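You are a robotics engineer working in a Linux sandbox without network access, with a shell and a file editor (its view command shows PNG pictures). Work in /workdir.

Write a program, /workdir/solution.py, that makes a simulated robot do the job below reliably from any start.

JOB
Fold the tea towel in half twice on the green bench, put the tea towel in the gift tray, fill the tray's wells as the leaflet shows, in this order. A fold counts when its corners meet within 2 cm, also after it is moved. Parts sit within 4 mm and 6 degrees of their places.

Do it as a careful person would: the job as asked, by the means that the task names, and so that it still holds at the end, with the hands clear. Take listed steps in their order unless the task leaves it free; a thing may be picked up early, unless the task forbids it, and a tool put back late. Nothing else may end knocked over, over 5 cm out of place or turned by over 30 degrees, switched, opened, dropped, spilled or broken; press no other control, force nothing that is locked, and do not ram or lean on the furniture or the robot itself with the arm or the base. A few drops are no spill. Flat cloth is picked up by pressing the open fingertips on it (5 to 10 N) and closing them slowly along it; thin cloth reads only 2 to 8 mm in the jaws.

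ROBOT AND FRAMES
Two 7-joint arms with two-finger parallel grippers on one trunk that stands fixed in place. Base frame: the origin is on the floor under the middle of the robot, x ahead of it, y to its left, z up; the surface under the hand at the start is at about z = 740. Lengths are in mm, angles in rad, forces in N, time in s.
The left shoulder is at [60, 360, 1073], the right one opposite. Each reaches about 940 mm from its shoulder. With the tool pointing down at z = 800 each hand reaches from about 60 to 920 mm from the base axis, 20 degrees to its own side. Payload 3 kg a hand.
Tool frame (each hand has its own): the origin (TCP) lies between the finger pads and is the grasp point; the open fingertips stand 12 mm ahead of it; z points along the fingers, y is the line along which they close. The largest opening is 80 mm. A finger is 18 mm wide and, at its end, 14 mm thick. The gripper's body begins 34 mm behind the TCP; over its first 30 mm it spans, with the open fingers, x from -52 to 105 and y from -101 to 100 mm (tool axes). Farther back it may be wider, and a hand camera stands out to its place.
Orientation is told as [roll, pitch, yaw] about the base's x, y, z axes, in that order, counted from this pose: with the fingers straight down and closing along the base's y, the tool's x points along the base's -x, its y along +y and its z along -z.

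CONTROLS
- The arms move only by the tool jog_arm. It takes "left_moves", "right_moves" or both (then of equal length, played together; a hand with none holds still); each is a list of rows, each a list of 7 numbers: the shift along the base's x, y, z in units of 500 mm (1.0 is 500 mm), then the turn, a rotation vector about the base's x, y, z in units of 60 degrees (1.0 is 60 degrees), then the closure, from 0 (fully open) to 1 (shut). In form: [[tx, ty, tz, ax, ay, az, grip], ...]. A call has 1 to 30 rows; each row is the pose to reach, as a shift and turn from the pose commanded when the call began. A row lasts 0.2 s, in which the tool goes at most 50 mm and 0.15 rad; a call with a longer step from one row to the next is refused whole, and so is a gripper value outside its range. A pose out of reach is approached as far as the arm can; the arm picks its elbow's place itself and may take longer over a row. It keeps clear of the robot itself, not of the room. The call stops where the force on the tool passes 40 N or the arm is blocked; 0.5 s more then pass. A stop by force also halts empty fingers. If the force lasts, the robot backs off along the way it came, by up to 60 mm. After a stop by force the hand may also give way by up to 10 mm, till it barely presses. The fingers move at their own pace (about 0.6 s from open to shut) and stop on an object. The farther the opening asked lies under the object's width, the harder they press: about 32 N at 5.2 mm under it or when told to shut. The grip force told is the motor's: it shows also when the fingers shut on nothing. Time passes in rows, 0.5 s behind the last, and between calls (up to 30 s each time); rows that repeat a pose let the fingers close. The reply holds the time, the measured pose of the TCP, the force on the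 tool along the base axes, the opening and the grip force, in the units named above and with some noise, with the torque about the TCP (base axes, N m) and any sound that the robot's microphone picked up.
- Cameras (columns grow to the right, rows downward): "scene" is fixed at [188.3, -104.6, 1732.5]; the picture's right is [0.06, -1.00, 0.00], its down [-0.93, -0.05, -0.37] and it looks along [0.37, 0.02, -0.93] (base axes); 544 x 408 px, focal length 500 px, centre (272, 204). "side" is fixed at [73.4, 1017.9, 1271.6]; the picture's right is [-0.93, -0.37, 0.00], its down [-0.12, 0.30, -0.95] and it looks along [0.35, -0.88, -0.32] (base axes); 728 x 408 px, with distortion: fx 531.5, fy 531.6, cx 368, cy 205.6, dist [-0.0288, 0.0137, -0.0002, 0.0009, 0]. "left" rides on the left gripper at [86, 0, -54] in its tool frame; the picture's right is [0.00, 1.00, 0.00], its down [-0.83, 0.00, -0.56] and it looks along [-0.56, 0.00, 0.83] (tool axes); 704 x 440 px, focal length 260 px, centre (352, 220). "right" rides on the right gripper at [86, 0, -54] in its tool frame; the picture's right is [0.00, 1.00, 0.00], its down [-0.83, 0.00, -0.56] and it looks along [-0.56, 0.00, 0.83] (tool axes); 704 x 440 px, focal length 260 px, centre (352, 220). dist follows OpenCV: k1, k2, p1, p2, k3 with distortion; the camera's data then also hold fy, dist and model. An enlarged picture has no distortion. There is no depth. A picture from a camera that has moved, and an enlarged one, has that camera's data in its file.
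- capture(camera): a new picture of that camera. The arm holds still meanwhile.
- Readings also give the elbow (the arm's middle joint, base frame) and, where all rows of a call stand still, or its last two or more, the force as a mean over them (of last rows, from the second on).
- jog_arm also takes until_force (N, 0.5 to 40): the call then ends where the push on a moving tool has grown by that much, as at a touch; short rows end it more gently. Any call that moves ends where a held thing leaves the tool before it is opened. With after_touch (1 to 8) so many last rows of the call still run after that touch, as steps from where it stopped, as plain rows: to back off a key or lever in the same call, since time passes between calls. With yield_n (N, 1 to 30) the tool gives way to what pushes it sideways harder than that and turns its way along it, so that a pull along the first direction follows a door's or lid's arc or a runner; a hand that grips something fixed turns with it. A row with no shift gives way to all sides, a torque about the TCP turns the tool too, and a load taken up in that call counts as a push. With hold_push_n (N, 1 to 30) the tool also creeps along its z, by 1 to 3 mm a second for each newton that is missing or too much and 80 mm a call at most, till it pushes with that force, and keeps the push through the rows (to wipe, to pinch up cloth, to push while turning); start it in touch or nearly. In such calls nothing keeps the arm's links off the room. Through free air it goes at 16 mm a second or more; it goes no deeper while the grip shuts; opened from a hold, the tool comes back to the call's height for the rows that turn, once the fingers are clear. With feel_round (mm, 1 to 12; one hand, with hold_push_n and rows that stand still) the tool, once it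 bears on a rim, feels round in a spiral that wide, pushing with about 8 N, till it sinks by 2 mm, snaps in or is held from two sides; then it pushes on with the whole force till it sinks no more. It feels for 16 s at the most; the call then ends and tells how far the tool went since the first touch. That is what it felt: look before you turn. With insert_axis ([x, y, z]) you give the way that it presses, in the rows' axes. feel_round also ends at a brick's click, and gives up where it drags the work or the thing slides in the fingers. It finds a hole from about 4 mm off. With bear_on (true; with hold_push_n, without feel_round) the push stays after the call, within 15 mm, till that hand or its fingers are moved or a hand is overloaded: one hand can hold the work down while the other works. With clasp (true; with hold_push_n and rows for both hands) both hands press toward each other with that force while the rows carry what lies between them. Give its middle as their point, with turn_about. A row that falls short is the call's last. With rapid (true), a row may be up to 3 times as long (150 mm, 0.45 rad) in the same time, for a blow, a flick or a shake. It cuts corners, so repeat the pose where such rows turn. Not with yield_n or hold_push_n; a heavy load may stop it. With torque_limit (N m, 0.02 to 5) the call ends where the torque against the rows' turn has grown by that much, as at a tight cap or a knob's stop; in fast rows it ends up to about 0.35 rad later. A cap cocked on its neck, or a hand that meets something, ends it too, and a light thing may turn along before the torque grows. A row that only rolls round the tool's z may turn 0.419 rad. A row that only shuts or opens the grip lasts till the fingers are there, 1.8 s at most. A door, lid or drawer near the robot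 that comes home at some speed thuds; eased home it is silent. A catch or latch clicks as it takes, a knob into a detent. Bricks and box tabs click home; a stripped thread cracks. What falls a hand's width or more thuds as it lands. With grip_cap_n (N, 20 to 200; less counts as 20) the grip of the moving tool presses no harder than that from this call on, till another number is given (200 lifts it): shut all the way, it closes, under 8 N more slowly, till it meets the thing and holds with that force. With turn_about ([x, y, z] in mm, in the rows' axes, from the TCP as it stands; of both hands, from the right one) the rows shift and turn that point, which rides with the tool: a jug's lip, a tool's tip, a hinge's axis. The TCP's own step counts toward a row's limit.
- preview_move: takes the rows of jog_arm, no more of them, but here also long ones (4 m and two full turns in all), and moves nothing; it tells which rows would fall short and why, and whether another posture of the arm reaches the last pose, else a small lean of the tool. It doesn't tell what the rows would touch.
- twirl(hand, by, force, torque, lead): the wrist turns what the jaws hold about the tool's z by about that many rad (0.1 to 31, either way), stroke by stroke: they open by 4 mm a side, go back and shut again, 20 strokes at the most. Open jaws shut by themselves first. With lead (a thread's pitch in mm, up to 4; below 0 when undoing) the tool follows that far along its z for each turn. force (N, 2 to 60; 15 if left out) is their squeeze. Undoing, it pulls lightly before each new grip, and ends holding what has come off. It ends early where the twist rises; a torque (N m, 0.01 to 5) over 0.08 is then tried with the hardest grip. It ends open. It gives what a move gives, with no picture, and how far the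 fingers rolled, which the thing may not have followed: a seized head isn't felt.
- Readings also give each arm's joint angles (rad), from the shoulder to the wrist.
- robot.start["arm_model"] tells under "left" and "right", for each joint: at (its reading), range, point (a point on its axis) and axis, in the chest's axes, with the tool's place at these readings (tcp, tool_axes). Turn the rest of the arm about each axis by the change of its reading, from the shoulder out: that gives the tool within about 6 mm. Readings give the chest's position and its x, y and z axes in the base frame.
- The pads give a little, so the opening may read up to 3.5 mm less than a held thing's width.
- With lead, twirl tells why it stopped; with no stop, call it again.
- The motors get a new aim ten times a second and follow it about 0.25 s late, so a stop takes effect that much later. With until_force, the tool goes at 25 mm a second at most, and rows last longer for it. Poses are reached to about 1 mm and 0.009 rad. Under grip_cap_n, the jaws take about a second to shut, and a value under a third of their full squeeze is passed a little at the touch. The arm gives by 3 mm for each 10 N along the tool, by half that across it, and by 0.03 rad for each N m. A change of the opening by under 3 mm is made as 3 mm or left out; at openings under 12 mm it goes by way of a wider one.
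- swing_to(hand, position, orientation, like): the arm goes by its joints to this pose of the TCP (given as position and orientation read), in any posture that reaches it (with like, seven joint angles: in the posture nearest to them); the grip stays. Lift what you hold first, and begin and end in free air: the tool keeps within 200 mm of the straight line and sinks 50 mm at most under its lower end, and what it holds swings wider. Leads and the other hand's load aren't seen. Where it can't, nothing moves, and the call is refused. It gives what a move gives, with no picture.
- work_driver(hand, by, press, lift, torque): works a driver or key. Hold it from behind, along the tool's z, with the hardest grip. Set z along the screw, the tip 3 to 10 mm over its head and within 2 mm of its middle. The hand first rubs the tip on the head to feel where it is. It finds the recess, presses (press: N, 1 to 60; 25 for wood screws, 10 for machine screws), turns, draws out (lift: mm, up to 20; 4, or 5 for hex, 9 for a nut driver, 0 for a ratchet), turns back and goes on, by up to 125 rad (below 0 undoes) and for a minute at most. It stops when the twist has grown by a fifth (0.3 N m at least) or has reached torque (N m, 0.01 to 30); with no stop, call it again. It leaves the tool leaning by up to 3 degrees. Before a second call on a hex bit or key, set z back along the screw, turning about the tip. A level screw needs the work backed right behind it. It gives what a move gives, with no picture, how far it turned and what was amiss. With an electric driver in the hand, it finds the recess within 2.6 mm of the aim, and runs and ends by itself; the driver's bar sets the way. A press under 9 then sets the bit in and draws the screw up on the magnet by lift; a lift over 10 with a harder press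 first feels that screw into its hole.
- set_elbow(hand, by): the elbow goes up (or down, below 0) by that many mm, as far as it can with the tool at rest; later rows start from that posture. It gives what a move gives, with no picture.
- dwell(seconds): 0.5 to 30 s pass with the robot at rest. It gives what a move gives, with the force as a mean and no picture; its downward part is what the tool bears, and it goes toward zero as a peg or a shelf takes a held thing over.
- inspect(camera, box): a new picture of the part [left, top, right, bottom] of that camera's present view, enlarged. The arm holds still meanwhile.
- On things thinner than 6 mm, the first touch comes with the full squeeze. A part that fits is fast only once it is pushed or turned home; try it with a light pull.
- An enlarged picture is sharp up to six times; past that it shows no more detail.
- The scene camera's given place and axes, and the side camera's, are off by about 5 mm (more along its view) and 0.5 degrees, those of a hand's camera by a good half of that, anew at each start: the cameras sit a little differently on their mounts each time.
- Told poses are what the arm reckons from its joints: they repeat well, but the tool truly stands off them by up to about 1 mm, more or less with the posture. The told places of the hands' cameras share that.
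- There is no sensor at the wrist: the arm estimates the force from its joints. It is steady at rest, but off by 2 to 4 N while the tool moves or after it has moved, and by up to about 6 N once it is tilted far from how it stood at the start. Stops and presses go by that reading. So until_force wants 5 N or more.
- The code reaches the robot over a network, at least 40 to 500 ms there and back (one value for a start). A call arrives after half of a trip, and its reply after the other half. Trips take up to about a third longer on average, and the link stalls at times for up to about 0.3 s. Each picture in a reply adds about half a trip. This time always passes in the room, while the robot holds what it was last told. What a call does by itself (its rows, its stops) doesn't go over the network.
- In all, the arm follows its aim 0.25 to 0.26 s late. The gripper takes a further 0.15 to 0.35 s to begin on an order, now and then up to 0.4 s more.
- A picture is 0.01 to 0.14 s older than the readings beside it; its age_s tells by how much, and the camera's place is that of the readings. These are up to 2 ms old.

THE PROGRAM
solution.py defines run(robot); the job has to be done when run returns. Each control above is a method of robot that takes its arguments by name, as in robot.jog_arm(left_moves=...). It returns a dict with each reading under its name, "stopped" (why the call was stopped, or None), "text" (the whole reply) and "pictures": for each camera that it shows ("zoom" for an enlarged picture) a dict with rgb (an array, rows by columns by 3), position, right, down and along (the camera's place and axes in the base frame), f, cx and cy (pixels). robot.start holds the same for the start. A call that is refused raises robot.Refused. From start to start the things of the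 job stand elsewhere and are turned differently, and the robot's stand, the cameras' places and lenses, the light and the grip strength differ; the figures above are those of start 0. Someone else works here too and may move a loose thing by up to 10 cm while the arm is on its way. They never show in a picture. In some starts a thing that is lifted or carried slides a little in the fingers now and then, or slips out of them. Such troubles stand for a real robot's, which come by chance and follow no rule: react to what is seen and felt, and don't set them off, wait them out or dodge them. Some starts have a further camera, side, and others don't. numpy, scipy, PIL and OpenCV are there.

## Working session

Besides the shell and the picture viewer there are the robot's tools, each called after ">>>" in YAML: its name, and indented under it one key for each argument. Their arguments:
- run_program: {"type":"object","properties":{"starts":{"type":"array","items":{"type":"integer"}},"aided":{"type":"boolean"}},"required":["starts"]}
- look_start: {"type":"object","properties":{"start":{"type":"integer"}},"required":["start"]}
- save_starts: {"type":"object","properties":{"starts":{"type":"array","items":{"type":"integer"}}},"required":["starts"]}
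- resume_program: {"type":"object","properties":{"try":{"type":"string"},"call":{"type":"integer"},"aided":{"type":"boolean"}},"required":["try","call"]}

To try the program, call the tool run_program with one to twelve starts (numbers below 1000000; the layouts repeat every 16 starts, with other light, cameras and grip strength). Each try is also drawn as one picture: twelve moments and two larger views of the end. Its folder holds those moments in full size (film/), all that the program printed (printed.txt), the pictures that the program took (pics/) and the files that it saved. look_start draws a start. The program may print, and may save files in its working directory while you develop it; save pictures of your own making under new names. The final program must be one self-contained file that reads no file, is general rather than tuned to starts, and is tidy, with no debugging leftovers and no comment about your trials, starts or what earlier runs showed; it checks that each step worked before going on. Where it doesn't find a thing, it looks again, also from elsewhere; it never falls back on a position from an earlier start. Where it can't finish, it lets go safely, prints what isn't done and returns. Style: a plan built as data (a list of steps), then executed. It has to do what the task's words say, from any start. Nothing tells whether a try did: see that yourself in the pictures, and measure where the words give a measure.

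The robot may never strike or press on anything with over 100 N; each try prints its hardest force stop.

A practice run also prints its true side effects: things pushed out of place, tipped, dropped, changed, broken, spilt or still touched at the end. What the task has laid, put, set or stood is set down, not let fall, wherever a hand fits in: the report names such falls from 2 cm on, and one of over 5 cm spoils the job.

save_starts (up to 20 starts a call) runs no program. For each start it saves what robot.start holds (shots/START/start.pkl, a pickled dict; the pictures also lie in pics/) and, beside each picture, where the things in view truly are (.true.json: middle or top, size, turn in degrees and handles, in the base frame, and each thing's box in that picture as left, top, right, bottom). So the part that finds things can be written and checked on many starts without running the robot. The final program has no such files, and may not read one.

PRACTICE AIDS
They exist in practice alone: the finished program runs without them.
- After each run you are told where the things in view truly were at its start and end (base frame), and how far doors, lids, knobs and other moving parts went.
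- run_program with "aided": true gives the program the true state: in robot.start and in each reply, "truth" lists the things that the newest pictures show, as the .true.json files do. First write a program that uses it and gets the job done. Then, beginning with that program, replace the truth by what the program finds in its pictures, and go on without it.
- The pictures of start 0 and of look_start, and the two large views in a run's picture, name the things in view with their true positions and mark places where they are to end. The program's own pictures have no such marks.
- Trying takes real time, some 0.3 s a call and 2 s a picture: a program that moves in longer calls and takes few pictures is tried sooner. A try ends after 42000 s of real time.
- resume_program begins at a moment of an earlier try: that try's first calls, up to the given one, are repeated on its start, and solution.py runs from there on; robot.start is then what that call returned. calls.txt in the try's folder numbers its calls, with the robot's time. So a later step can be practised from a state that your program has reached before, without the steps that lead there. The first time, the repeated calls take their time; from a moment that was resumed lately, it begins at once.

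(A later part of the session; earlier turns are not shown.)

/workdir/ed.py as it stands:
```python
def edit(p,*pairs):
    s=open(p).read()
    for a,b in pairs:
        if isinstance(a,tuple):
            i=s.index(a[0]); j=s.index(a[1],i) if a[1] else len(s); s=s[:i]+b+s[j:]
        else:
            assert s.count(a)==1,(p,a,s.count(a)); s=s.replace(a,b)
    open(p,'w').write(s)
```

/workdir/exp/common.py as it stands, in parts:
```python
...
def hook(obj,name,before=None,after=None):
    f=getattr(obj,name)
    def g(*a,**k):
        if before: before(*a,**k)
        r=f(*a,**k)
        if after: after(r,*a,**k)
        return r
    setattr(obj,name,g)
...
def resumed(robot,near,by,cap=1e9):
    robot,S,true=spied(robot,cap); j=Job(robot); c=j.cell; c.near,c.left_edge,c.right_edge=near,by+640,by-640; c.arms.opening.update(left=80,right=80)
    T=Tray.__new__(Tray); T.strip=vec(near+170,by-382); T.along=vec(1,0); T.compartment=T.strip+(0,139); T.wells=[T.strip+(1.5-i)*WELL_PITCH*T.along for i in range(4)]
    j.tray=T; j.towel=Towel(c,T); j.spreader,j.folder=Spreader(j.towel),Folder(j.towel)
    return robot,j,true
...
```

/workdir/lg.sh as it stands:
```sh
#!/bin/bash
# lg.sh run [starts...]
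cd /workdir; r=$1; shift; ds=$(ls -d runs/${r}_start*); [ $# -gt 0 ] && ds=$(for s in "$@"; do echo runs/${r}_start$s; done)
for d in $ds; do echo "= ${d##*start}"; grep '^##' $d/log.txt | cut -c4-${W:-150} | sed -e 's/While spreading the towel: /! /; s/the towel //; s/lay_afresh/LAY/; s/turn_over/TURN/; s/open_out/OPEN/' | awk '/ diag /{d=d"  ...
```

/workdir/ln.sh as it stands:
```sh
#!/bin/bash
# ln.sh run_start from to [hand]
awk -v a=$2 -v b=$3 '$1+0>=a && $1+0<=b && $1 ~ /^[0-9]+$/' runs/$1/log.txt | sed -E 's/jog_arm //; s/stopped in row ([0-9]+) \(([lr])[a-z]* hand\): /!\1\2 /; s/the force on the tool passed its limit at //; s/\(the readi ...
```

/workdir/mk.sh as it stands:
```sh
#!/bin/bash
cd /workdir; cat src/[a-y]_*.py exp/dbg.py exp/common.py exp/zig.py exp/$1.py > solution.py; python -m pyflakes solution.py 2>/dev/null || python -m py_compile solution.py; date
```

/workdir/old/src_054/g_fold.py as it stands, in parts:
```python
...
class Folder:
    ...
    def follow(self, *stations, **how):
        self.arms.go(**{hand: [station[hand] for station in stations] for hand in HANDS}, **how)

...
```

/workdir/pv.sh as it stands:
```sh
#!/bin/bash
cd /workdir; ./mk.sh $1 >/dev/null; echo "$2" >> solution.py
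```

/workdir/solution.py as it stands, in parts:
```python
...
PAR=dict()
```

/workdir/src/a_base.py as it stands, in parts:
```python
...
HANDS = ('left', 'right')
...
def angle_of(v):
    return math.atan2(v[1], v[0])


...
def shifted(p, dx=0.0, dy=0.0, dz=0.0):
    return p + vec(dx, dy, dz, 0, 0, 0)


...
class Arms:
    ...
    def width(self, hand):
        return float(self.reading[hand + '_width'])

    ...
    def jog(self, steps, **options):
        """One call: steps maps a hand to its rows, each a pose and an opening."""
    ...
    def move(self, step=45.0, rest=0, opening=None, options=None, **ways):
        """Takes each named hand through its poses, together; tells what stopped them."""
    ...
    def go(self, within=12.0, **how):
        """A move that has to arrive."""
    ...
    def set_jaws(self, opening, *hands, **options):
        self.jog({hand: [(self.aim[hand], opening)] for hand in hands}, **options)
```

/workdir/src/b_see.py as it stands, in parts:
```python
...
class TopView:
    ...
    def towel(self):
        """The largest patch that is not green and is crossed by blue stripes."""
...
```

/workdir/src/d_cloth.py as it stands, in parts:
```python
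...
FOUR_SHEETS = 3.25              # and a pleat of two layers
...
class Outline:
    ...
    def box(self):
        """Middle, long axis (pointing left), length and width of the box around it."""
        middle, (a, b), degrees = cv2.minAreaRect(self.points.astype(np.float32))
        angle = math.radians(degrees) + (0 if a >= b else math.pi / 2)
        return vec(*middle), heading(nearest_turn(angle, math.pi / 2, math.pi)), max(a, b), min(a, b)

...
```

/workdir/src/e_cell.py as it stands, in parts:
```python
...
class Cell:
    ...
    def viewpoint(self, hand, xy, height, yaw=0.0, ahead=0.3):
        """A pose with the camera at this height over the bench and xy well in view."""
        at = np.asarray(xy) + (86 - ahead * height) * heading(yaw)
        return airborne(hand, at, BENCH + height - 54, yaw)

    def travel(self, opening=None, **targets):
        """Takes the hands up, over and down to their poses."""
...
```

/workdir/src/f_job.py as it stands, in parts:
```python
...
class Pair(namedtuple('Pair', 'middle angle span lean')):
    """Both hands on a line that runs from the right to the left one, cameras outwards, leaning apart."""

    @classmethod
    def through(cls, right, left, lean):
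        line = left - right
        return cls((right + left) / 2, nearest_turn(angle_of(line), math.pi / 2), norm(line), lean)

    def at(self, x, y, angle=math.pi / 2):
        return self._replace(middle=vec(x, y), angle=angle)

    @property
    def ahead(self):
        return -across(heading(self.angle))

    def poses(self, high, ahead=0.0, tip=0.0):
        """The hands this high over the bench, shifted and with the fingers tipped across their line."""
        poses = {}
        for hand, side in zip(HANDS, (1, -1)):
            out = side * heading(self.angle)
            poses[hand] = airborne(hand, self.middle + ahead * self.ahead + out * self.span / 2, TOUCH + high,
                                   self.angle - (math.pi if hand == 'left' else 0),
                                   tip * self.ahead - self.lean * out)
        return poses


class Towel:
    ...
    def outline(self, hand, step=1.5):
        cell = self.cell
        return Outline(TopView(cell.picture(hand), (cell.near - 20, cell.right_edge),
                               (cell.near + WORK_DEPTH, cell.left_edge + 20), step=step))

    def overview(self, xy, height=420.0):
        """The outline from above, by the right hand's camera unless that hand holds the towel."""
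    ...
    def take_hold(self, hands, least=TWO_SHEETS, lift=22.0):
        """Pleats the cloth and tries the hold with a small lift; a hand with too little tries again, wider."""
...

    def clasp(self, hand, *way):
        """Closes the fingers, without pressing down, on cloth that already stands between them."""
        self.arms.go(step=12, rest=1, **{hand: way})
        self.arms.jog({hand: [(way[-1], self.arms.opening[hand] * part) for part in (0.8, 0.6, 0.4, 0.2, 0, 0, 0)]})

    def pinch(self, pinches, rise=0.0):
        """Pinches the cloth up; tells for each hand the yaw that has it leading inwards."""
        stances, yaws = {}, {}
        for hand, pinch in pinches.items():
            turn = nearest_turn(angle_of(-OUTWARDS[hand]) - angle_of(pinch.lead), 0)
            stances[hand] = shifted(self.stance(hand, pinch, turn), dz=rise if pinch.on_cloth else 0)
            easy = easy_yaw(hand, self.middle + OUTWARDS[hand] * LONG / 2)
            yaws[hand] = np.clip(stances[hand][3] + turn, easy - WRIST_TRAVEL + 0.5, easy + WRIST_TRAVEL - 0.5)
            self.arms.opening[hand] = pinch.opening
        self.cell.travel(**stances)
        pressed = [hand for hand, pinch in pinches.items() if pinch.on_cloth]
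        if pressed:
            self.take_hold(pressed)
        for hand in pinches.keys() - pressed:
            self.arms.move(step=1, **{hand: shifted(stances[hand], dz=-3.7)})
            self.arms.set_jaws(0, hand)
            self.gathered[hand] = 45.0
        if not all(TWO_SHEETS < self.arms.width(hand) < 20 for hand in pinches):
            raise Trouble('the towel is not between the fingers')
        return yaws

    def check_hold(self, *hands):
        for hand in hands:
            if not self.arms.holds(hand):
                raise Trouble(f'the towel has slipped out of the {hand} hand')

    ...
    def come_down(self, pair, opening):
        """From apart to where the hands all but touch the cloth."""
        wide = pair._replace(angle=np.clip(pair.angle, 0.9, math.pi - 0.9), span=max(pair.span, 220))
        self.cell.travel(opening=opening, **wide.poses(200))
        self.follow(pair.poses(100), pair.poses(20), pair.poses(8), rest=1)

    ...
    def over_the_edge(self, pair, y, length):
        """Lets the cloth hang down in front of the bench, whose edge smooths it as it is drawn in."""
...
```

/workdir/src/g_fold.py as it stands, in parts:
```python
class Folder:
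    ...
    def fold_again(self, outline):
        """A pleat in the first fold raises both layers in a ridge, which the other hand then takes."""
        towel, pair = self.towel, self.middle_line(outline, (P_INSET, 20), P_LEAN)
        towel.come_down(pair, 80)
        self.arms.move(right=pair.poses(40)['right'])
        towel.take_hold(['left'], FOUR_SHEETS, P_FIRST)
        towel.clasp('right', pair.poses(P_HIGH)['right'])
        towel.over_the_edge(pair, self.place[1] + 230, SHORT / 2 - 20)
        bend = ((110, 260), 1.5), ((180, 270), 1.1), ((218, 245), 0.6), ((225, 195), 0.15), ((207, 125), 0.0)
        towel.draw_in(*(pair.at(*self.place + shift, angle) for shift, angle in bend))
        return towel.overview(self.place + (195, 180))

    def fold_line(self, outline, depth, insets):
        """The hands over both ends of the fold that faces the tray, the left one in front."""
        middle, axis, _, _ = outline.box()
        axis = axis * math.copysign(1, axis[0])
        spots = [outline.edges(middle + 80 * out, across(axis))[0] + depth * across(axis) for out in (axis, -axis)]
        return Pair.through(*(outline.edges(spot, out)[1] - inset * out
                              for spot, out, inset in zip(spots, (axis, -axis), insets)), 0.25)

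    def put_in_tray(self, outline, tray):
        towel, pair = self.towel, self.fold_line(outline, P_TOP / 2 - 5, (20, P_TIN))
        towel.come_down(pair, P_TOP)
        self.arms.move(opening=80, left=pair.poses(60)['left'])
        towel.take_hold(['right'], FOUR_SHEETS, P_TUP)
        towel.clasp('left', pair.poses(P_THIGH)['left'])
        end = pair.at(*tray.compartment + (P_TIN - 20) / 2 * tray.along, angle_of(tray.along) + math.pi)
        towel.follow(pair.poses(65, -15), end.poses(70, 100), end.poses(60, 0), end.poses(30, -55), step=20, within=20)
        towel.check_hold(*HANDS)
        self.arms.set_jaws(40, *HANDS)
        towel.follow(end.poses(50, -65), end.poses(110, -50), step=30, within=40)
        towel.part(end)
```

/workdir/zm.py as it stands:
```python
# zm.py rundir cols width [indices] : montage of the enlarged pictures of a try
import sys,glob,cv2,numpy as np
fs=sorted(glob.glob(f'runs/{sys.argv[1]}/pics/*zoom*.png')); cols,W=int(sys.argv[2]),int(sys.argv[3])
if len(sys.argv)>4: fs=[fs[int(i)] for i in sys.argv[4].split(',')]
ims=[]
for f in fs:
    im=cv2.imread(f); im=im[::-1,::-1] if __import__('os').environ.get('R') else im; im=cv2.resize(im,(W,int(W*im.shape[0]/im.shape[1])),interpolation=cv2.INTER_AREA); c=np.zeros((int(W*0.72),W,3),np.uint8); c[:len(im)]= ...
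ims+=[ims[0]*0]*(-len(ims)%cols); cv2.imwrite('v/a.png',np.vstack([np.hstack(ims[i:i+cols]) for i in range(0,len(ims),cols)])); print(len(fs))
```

View /workdir/v/a.png

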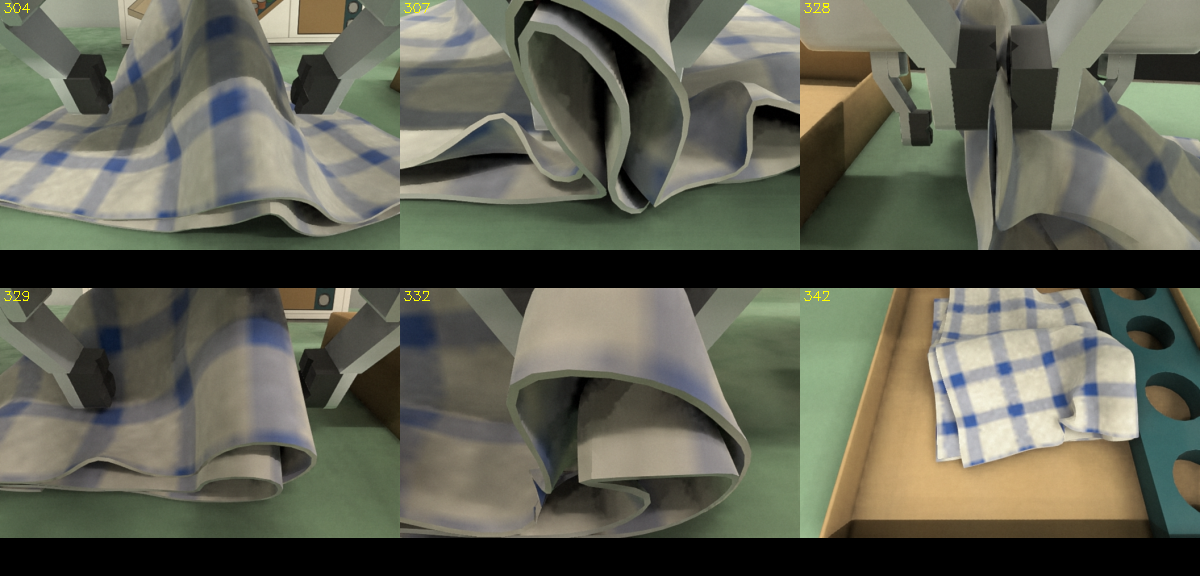

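```bash
cd /workdir && sed -n '268,274p' runs/112_start56/calls.txt; cat > exp/t1.py <<'E'
def run(robot):
    Q=dict(near=380,by=0,order=[1,2,3,0],top=60,tin=45,rin=20); Q.update(PAR); globals().update({'P_'+k.upper():v for k,v in Q.items()})
    robot,j,true=resumed(robot,P_NEAR,P_BY); T=j.towel; c=j.cell; A=c.arms; F=j.folder; robot.order=P_ORDER; print(PAR)
    def st(tag): q=robot.cor[robot.order]; print(tag,'y',q[:,1]-q[3,1],'x',q[:,0]-q[3,0],'z',q[:,2]-740,q[3,:2])
    def shot(): robot.inspect(camera='left',box=[152,150,552,430])
    try:
        p=F.fold_line(T.outline('right'),P_TOP/2-5,(P_RIN,P_TIN)); T.come_down(p,P_TOP); st('down'); shot(); robot.inspect(camera='right',box=[192,195,512,415])
        A.move(opening=80,left=[p.poses(40)['left'],shifted(p.poses(30)['left'],dx=-50)])
        T.take_hold(['right']); robot.inspect(camera='right',box=[232,225,472,385]); st(f'w{A.width("right")}')
        for h in 70,110,150:
            A.move(step=15,rest=2,right=p.poses(h)['right']); shot(); st(h)
    except Exception: print('CRASH',traceback.format_exc()[-240:])
E
./pv.sh t1 "PAR=dict()"
```

```text
268 645.8 s jog_arm
269 650.6 s jog_arm
270 652.6 s swing_to
271 652.7 s capture
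272 654.5 s jog_arm
273 656.5 s swing_to
274 656.6 s capture
```

>>> resume_program:
  try: "112_start56"
  call: 271
  aided: true

```text
start 56: the program ran to its end; ended at 682 s after 16 calls; force stops 0; side effects: gt towel is still touched; picture: runs/114_start56/film.png
truly, at the start (base frame, mm): tea towel middle [589.0, 253.0, 759.0], its own corners [[551.0, 177.0, 741.0], [627.0, 156.0, 741.0], [574.0, 331.0, 741.0], [508.0, 360.0, 741.0]], 26% lying open; green bench top [745.0, 0.0, 740.0], turned 90.0 degrees; gift tray top [550.0, -243.0, 744.0], turned 90.0 degrees; copper cup middle [661.0, -60.0, 770.0], turned 137.0 degrees; copper cup middle [758.0, -225.0, 770.0], turned -139.0 degrees; tea tin middle [805.0, -10.0, 775.0], turned 116.0 degrees; pocket flask middle [778.0, -418.0, 820.0], turned 134.0 degrees; gift tray middle [550.0, -280.0, 757.0], turned -90.0 degrees; gift leaflet middle [988.0, -21.0, 873.0], turned -88.0 degrees
truly, at the end (base frame, mm): tea towel middle [621.0, -14.0, 807.0], its own corners [[575.0, 58.0, 744.0], [570.0, 54.0, 741.0], [578.0, 59.0, 742.0], [582.0, 60.0, 743.0]], 11% lying open; green bench top [745.0, 0.0, 740.0], turned 90.0 degrees; gift tray top [550.0, -243.0, 744.0], turned 90.0 degrees; copper cup middle [560.0, -566.0, 770.0], turned 139.0 degrees; copper cup middle [758.0, -225.0, 770.0], turned -139.0 degrees; tea tin middle [650.0, -567.0, 775.0], turned 118.0 degrees; pocket flask middle [440.0, -567.0, 820.0], turned 133.0 degrees; gift tray middle [550.0, -280.0, 757.0], turned -90.0 degrees; gift leaflet middle [988.0, -21.0, 873.0], turned -88.0 degrees
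```

```bash
cd /workdir; ./lg.sh 114; R=1 python zm.py '114_start56' 3 400
```

```text
= 56
#0 {}
#3 down y [-5.  3.  5.  0.] x [-2.  2.  4.  0.] z [1. 3. 4. 7.] [472. 123.]
#10 w8.4 y [-5.  3.  4.  0.] x [-3.  2.  5.  0.] z [1. 3. 4. 7.] [492. 121.] g[60]
#12 70 y [-4.  3.  4.  0.] x [-4.  2.  5.  0.] z [1. 3. 4. 7.] [514. 108.]
#14 110 y [-4.  2.  3.  0.] x [-4.  3.  6.  0.] z [1. 2. 3. 8.] [541.  87.]
#16 150 y [-4.  1.  2.  0.] x [-5.  3.  7.  0.] z [1. 2. 3. 4.] [575.  58.]
6
```

View /workdir/v/a.png

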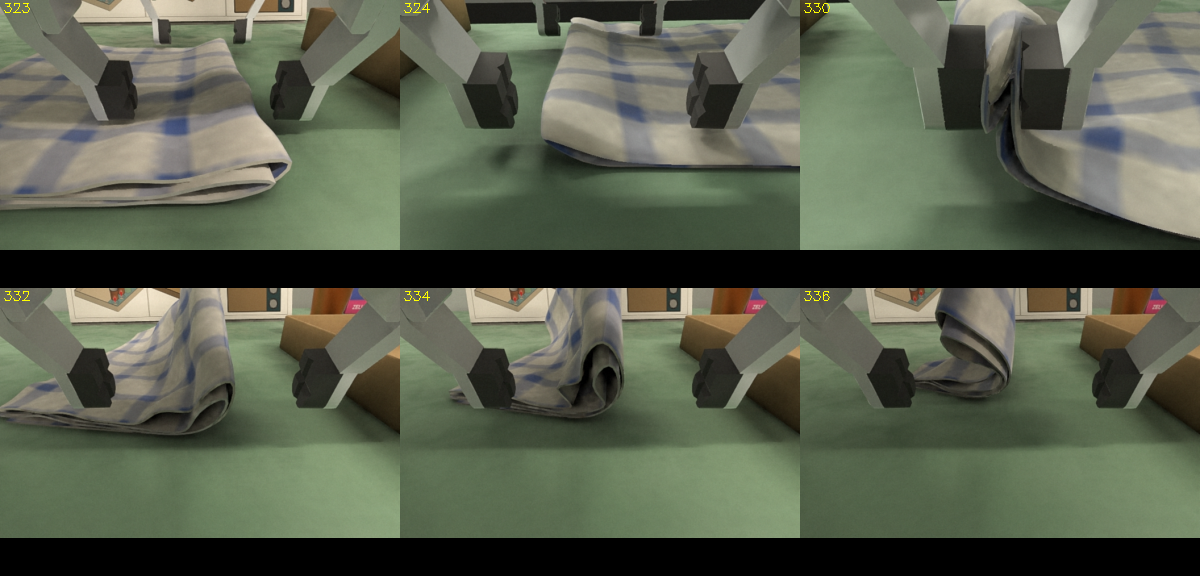

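```bash
cd /workdir && python - <<'E'
import json,numpy as np
for n,(u,v) in (('323',(200,203)),('332',(170,436-288)),('334',(570-400,420-288)),('336',(980-800,398-288))):
    d=json.load(open(f'runs/114_start56/pics/{n}_zoom.json')); s=d['cx']*2/400
    r=np.array(d['along'])+(u*s-d['cx'])/d['f']*np.array(d['right'])+(v*s-d['cy'])/d['f']*np.array(d['down']); p=np.array(d['position'])
    print(n,(p+r*(741-p[2])/r[2]).round())
E
./ln.sh 114_start56 3 3 | cut -c1-170
python - <<'E'
from ed import edit
edit('src/g_fold.py',
(("        self.arms.move(right=pair.poses(40)['right'])","        towel.over_the_edge(pair, self.place[1] + 230"),
'''        self.arms.move(opening=P_OP, right=pair.poses(25)['right'])
        towel.take_hold(['left'], FOUR_SHEETS, P_FIRST)
        self.arms.move(right=pair.poses(8)['right'])
        towel.take_hold(['right'])
'''),
("        towel.clasp('left', pair.poses(P_THIGH)['left'])\n",
 "        towel.clasp('left', *(pair._replace(span=pair.span - 2 * P_TSHIFT).poses(high)['left'] for high in (60, P_THIGH)))\n"))
E
cat > exp/y4.py <<'E'
def run(robot):
    Q=dict(near=380,by=0,order=[1,2,3,0],inset=42,lean=0.25,first=35,op=40,top=60,tin=25,tup=95,thigh=12,tshift=25,fold=1); Q.update(PAR); globals().update({'P_'+k.upper():v for k,v in Q.items()})
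    robot,j,true=resumed(robot,P_NEAR,P_BY); T=j.towel; c=j.cell; A=c.arms; F=j.folder; robot.order=P_ORDER; print(PAR)
    def st(tag,o): q=robot.cor[robot.order]; print(tag,'y',q[:,1]-q[3,1],'x',q[:,0]-q[3,0],'z',q[:,2]-740,true(gap)[:7],o and (np.round(o.box()[2:]),np.round(o.box()[0]-j.tray.compartment)))
    hook(Towel,'take_hold',after=lambda r,t,h,*a:print(' w',[A.width(x) for x in h]))
    hook(Towel,'clasp',before=lambda t,h,*a:robot.inspect(camera=h,box=[152,150,552,430]),after=lambda r,t,h,*a:(robot.inspect(camera=h,box=[232,225,472,385]),print(' clasp',A.width(h)),st(' ',None)))
    try:
        o=T.outline('right')
        if P_FOLD: o=F.fold_again(o); st('fold',o)
        F.put_in_tray(o,j.tray); st('tray',T.overview(j.tray.compartment))
        c.travel(right=c.viewpoint('right',j.tray.compartment,230,0,0.67)); robot.inspect(camera='right',box=[177,80,527,300])
    except Exception: print('CRASH',traceback.format_exc()[-240:])
E
./pv.sh y4 "PAR=dict(fold=0)"
```

```text
323 [692. -33. 741.]
332 [549. -51. 741.]
334 [519. -45. 741.]
336 [488. -34. 741.]
3 come_down>follow t=662  | l [510 -19 761] F[0 -1 1] w59.7 J0.4,0.7,0.3,-1.0,1.4 | r [671 -32 762] F[2 2 0] w59.7 J0.7,1.0,-0.3,0.4,-2.8
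```

>>> resume_program:
  try: "112_start56"
  call: 271
  aided: true

```text
start 56: the program ran to its end; ended at 696 s after 19 calls; force stops 0; side effects: none; picture: runs/115_start56/film.png
truly, at the start (base frame, mm): tea towel middle [589.0, 253.0, 759.0], its own corners [[551.0, 177.0, 741.0], [627.0, 156.0, 741.0], [574.0, 331.0, 741.0], [508.0, 360.0, 741.0]], 26% lying open; green bench top [745.0, 0.0, 740.0], turned 90.0 degrees; gift tray top [550.0, -243.0, 744.0], turned 90.0 degrees; copper cup middle [661.0, -60.0, 770.0], turned 137.0 degrees; copper cup middle [758.0, -225.0, 770.0], turned -139.0 degrees; tea tin middle [805.0, -10.0, 775.0], turned 116.0 degrees; pocket flask middle [778.0, -418.0, 820.0], turned 134.0 degrees; gift tray middle [550.0, -280.0, 757.0], turned -90.0 degrees; gift leaflet middle [988.0, -21.0, 873.0], turned -88.0 degrees
truly, at the end (base frame, mm): tea towel middle [568.0, -243.0, 749.0], its own corners [[447.0, -196.0, 750.0], [487.0, -141.0, 762.0], [497.0, -138.0, 781.0], [532.0, -214.0, 757.0]], 27% lying open; green bench top [745.0, 0.0, 740.0], turned 90.0 degrees; gift tray top [550.0, -243.0, 744.0], turned 90.0 degrees; copper cup middle [560.0, -566.0, 770.0], turned 139.0 degrees; copper cup middle [758.0, -225.0, 770.0], turned -139.0 degrees; tea tin middle [650.0, -567.0, 775.0], turned 118.0 degrees; pocket flask middle [440.0, -567.0, 820.0], turned 133.0 degrees; gift tray middle [550.0, -280.0, 757.0], turned -90.0 degrees
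```

```bash
cd /workdir; ./lg.sh 115; R=1 python zm.py '115_start56' 3 400
```

```text
= 56
#0 {'fold': 0}
#7  w [8.0] g[60]
#11  clasp 1.9
#11   y [15. 23. 24.  0.] x [10. 15. 18.  0.] z [ 1.  3.  4. 10.] GAP 31  None
#17 tray y [ 55.  58. -18.   0.] x [40. 50. 85.  0.] z [22. 41. 17. 10.] GAP 87  (([263., 202.]), ([21., -4.]))
3
```

View /workdir/v/a.png

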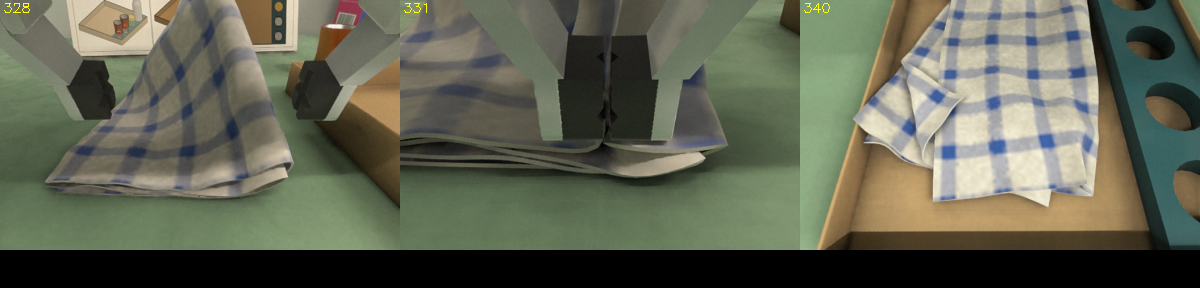

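```bash
cd /workdir && grep -A1 -E '^(2[4-9]|3[0-6]) ' runs/112_start56/log.txt | grep -v '^--' | sed -E 's/J[-0-9.,]*//g; s/jog_arm //' | cut -c1-190; python lay.py 107 | grep -E '^ +T'; python - <<'E'
import cv2,numpy as np,glob
fs=sorted(glob.glob('/workdir/runs/114_start56/film/*')); print([f.split('/')[-1] for f in fs])
E
```

```text
24 capture overview>outline
25 put_in_tray>come_down>travel t=662  | l [508 64 953] F[1 1 0] w65.7  | r [646 -108 953] F[2 0 2] w65.7 
26 put_in_tray>come_down>follow t=665  | l [488 -15 760] F[-0 -1 1] w65.7  | r [667 -29 761] F[2 1 3] w65.7 
27 pleat>press>touch_down t=668  | l [488 -15 758] F[-1 0 8] w65.7  | r [667 -28 757] F[0 -1 9] w65.4 
28 take_hold>pleat>press t=676  | l [488 -16 758] F[1 -2 9] w10.6  | r [667 -28 757] F[-0 2 9] w8.7 
      [471 97 747] [473 102 741] [477 110 743] [480 112 744] open 0.22 top 771.0
29 put_in_tray>take_hold t=677  | l [488 -15 772] F[2 -0 -0] w10.3  | r [666 -29 774] F[1 2 1] w8.7 
      [476 100 746] [478 105 741] [482 113 743] [485 115 744] open 0.22 top 787.0
30 inspect put_in_tray
## #30 677s  w [10.3, 8.7]
31 put_in_tray>follow t=682  | l [460 -296 781] F[0 0 0] w10.3  | r [639 -298 782] F[3 2 1] w8.7 
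      [441 -183 748] [467 -148 745] [473 -143 756] [459 -161 748] open 0.23 top 796.0
32 put_in_tray>set_jaws t=683  | l [460 -296 780] F[1 0 0] w40.3  | r [639 -299 781] F[1 3 2] w39.5 
33 put_in_tray>follow t=685  | l [460 -292 860] F[1 0 -0] w40.3  | r [639 -294 861] F[2 2 2] w39.5 
34 put_in_tray>part t=687  | l [447 -112 1000] F[1 -1 -2] w80.2  | r [652 -374 1001] F[3 1 -2] w79.8 
35 overview>travel t=692  | l [379 662 1077] F[1 -1 0] w80.2  | r [425 -244 1104] F[2 2 0] w79.8 
36 capture overview>outline
## #36 692s tray y [35. 40. 22.  0.] x [26. 32. 18.  0.] z [ 5. 16.  8.  8.] GAP 52 [265. 195.]
   T#281 y126 | -8,-5,-4,0 | -3,-1,1,0 | -2,0,1,0 w6.0,3.8 | -2,-1,-2,0 | -2,-1,-2,0
   T#287 y136 | -14,6,19,0 | -11,10,22,0 | -8,13,21,0 w4.6,8.6 | 1,15,17,0 | 1,15,17,0
   T#410 y135 | -1,4,13,0 | 0,5,15,0 | 3,7,16,0 w4.9,8.7 | 25,15,15,0 | 25,15,15,0
   T#409 y134 | -7,11,14,0 | -3,15,17,0 | -1,17,17,0 w8.4,8.4 | 35,16,15,0 | 35,16,15,0
   T#430 y133 | -3,17,3,0 | 5,25,10,0 | 12,30,12,0 w4.1,3.4 | 31,39,12,0 | 30,38,11,0
   T#217 y135 | -5,-4,21,0 | -7,-4,21,0 | -2,0,22,0 w7.5,7.5 | -1,0,20,0 | -1,0,20,0
   T#404 y136 | -9,10,1,0 | -7,12,1,0 | -7,12,1,0 w7.8,7.8 | -1,15,1,0 | -1,15,1,0
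['00_599s.png', '01_599s.png', '02_631s.png', '03_631s.png', '04_631s.png', '05_631s.png', '06_664s.png', '07_664s.png', '08_664s.png', '09_664s.png', '10_682s.png', '11_682s.png']
```

```bash
cd /workdir && python - <<'E'
from ed import edit
edit('src/f_job.py',
(("    def clasp(self, hand, *way):","    def pinch(self, pinches"),
'''    def clasp(self, hand, end):
        """Closes the fingers, on the way to a pose, on cloth that already stands between them."""
        start, opening = self.arms.aim[hand], self.arms.opening[hand]
        self.arms.jog({hand: [(end + (start - end) * min(1, part * 1.3), opening * part)
                              for part in (*np.linspace(0.9, 0, 10), 0, 0)]})

'''),
('''    @property
    def ahead(self):''','''    def closer(self, by):
        return self._replace(span=self.span - 2 * by)

    @property
    def ahead(self):'''))
edit('src/g_fold.py',
(("        self.arms.move(opening=80, left=pair.poses(60)","        end = pair.at(*tray"),
'''        self.arms.move(opening=80, left=pair.poses(70)['left'])
        towel.take_hold(['right'], FOUR_SHEETS, P_TUP)
        plough = (P_TFAR, 70, -11), (P_TFAR, 16, -11), (P_TFAR - 5, 16, 20), (P_TSHIFT, 16, 36 + P_TMORE)
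        self.arms.go(step=12, rest=1, left=[pair.closer(by).poses(high, ahead, 0.25)['left'] for by, high, ahead in plough])
        towel.clasp('left', pair.closer(P_TSHIFT).poses(P_THIGH, P_TMORE)['left'])
'''))
edit('exp/y4.py',("tup=95,thigh=12,tshift=25,","tup=85,thigh=10,tshift=20,tfar=65,tmore=5,"))
E
./pv.sh y4 "PAR=dict(fold=0)"
```

```text
(no output)
```

>>> resume_program:
  try: "112_start56"
  call: 271
  aided: true

```text
start 56: the program ran to its end; ended at 697 s after 19 calls; force stops 0; side effects: none; picture: runs/116_start56/film.png
truly, at the start (base frame, mm): tea towel middle [589.0, 253.0, 759.0], its own corners [[551.0, 177.0, 741.0], [627.0, 156.0, 741.0], [574.0, 331.0, 741.0], [508.0, 360.0, 741.0]], 26% lying open; green bench top [745.0, 0.0, 740.0], turned 90.0 degrees; gift tray top [550.0, -243.0, 744.0], turned 90.0 degrees; copper cup middle [661.0, -60.0, 770.0], turned 137.0 degrees; copper cup middle [758.0, -225.0, 770.0], turned -139.0 degrees; tea tin middle [805.0, -10.0, 775.0], turned 116.0 degrees; pocket flask middle [778.0, -418.0, 820.0], turned 134.0 degrees; gift tray middle [550.0, -280.0, 757.0], turned -90.0 degrees; gift leaflet middle [988.0, -21.0, 873.0], turned -88.0 degrees
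truly, at the end (base frame, mm): tea towel middle [542.0, -272.0, 750.0], its own corners [[429.0, -205.0, 749.0], [430.0, -222.0, 745.0], [427.0, -208.0, 746.0], [430.0, -205.0, 747.0]], 24% lying open; green bench top [745.0, 0.0, 740.0], turned 90.0 degrees; gift tray top [550.0, -243.0, 744.0], turned 90.0 degrees; copper cup middle [560.0, -566.0, 770.0], turned 139.0 degrees; copper cup middle [758.0, -225.0, 770.0], turned -139.0 degrees; tea tin middle [650.0, -567.0, 775.0], turned 118.0 degrees; pocket flask middle [440.0, -567.0, 820.0], turned 133.0 degrees; gift tray middle [550.0, -280.0, 757.0], turned -90.0 degrees
```

```bash
cd /workdir; ./lg.sh 116; R=1 python zm.py '116_start56' 3 400
```

```text
= 56
#0 {'fold': 0}
#7  w [8.0] g[60]
#11  clasp 4.2
#11   y [-12.   1.   3.   0.] x [-4.  1.  4.  0.] z [1. 2. 3. 6.] GAP 17  None
#17 tray y [-17.  -3.   0.   0.] x [ 1. -2.  1.  0.] z [5. 6. 7. 9.] GAP 17  (([244., 169.]), ([ -2., -31.]))
3
```

View /workdir/v/a.png

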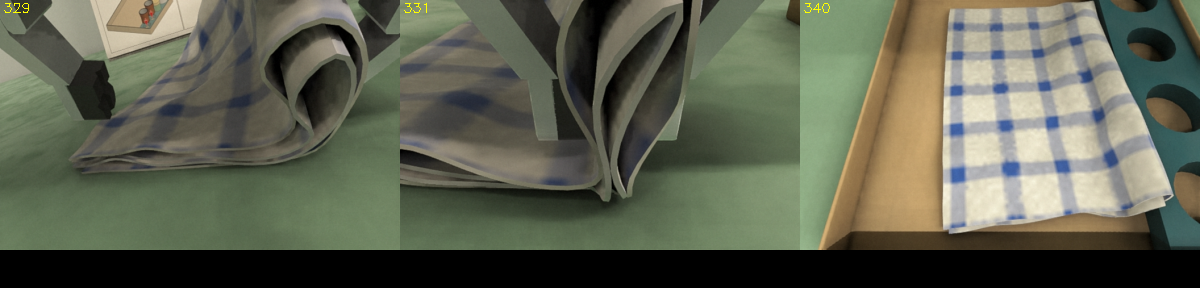

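```bash
cd /workdir && python - <<'E'
from ed import edit
edit('src/g_fold.py',
(("        end = pair.at(*tray",None),
'''        held = pair._replace(span=pair.span - P_TSHIFT + P_PULL)
        end = held.at(*tray.compartment + 8 * tray.along, angle_of(tray.along) + math.pi)
        towel.follow(held.poses(65, -15), end.poses(70, 100, P_TIP), end.poses(60, 20, P_TIP), end.poses(30, -33, P_TIP), step=20, within=20)
        towel.check_hold(*HANDS)
        self.arms.set_jaws(40, *HANDS)
        towel.follow(end.poses(50, -53, P_TIP), end.poses(110, -45), step=30, within=40)
        towel.part(end)
'''))
edit('exp/y4.py',("tshift=20,tfar=65,tmore=5,","tshift=8,tfar=65,tmore=-8,pull=0,tip=0,"),
("    try:\n","    hook(Towel,'check_hold',before=lambda *a:st(' held',None))\n    try:\n"))
E
./pv.sh y4 "PAR=dict(fold=0)"
```

```text
(no output)
```

>>> resume_program:
  try: "112_start56"
  call: 271
  aided: true

```text
start 56: the program ran to its end; ended at 698 s after 19 calls; force stops 0; side effects: none; picture: runs/117_start56/film.png
truly, at the start (base frame, mm): tea towel middle [589.0, 253.0, 759.0], its own corners [[551.0, 177.0, 741.0], [627.0, 156.0, 741.0], [574.0, 331.0, 741.0], [508.0, 360.0, 741.0]], 26% lying open; green bench top [745.0, 0.0, 740.0], turned 90.0 degrees; gift tray top [550.0, -243.0, 744.0], turned 90.0 degrees; copper cup middle [661.0, -60.0, 770.0], turned 137.0 degrees; copper cup middle [758.0, -225.0, 770.0], turned -139.0 degrees; tea tin middle [805.0, -10.0, 775.0], turned 116.0 degrees; pocket flask middle [778.0, -418.0, 820.0], turned 134.0 degrees; gift tray middle [550.0, -280.0, 757.0], turned -90.0 degrees; gift leaflet middle [988.0, -21.0, 873.0], turned -88.0 degrees
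truly, at the end (base frame, mm): tea towel middle [554.0, -247.0, 751.0], its own corners [[441.0, -184.0, 750.0], [440.0, -199.0, 745.0], [440.0, -185.0, 747.0], [443.0, -187.0, 749.0]], 23% lying open; green bench top [745.0, 0.0, 740.0], turned 90.0 degrees; gift tray top [550.0, -243.0, 744.0], turned 90.0 degrees; copper cup middle [560.0, -566.0, 770.0], turned 139.0 degrees; copper cup middle [758.0, -225.0, 770.0], turned -139.0 degrees; tea tin middle [650.0, -567.0, 775.0], turned 118.0 degrees; pocket flask middle [440.0, -567.0, 820.0], turned 133.0 degrees; gift tray middle [550.0, -280.0, 757.0], turned -90.0 degrees
```

```bash
cd /workdir && ./pv.sh y4 "PAR=dict(fold=1,tmore=-14,tshift=5,thigh=7,tip=0.3)"
```

```text
(no output)
```

>>> resume_program:
  try: "081_start56"
  call: 250
  aided: true

```text
start 56: the program ran to its end; ended at 706 s after 38 calls; force stops 0; side effects: none; picture: runs/118_start56/film.png
truly, at the start (base frame, mm): tea towel middle [589.0, 253.0, 759.0], its own corners [[551.0, 177.0, 741.0], [627.0, 156.0, 741.0], [574.0, 331.0, 741.0], [508.0, 360.0, 741.0]], 26% lying open; green bench top [745.0, 0.0, 740.0], turned 90.0 degrees; gift tray top [550.0, -243.0, 744.0], turned 90.0 degrees; copper cup middle [661.0, -60.0, 770.0], turned 137.0 degrees; copper cup middle [758.0, -225.0, 770.0], turned -139.0 degrees; tea tin middle [805.0, -10.0, 775.0], turned 116.0 degrees; pocket flask middle [778.0, -418.0, 820.0], turned 134.0 degrees; gift tray middle [550.0, -280.0, 757.0], turned -90.0 degrees; gift leaflet middle [988.0, -21.0, 873.0], turned -88.0 degrees
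truly, at the end (base frame, mm): tea towel middle [559.0, -228.0, 749.0], its own corners [[453.0, -159.0, 752.0], [446.0, -164.0, 745.0], [445.0, -160.0, 747.0], [453.0, -155.0, 748.0]], 25% lying open; green bench top [745.0, 0.0, 740.0], turned 90.0 degrees; gift tray top [550.0, -243.0, 744.0], turned 90.0 degrees; copper cup middle [560.0, -566.0, 770.0], turned 139.0 degrees; copper cup middle [758.0, -225.0, 770.0], turned -139.0 degrees; tea tin middle [650.0, -567.0, 775.0], turned 118.0 degrees; pocket flask middle [440.0, -567.0, 820.0], turned 133.0 degrees; gift tray middle [550.0, -280.0, 757.0], turned -90.0 degrees
```

```bash
cd /workdir; ./lg.sh 117; ./lg.sh 118; R=1 python zm.py '11[78]_start56' 3 360
```

```text
= 56
#0 {'fold': 0}
#7  w [8.4] g[60]
#11  clasp 4.2
#11   y [-11.   1.   3.   0.] x [-3.  1.  4.  0.] z [1. 2. 3. 6.] GAP 16  None
#12  held y [-12.   1.  -3.   0.] x [1. 0. 3. 0.] z [ 5.  7.  9. 10.] GAP 13  None
#17 tray y [-15.  -1.  -3.   0.] x [-1. -1.  2.  0.] z [ 5.  7.  9. 10.] GAP 16  (([239., 180.]), ([19., -8.]))
= 56
#0 {'fold': 1, 'tmore': -14, 'tshift': 5, 'thigh': 7, 'tip': 0.3}
#7  w [5.3] g[80]
#11  w [4.2] g[40]
#12  held y [14.  4. 10.  0.] x [33. 20. 15.  0.] z [28. 18. 18. 25.] GAP 36  None p[5.3,4.2]
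#14  held y [-5. -1.  2.  0.] x [-1. -1.  1.  0.] z [1. 3. 4. 7.] GAP 8 [ None
#20 fold y [-5. -1.  2.  0.] x [-1. -1.  2.  0.] z [1. 3. 4. 7.] GAP 8 [ (([233., 170.]), ([ 34., 278.]))
#26  w [4.2] g[60]
#30  clasp 6.8
#30   y [-2.  3.  6.  0.] x [-4. -3.  1.  0.] z [1. 3. 5. 7.] GAP 10  None
#31  held y [-5. -2.  3.  0.] x [-6. -7.  0.  0.] z [ 5.  7.  9. 12.] GAP 11  None
#36 tray y [-5. -1.  4.  0.] x [-7. -8.  0.  0.] z [ 5.  7.  8. 12.] GAP 12  (([243., 176.]), ([23., 13.]))
6
```

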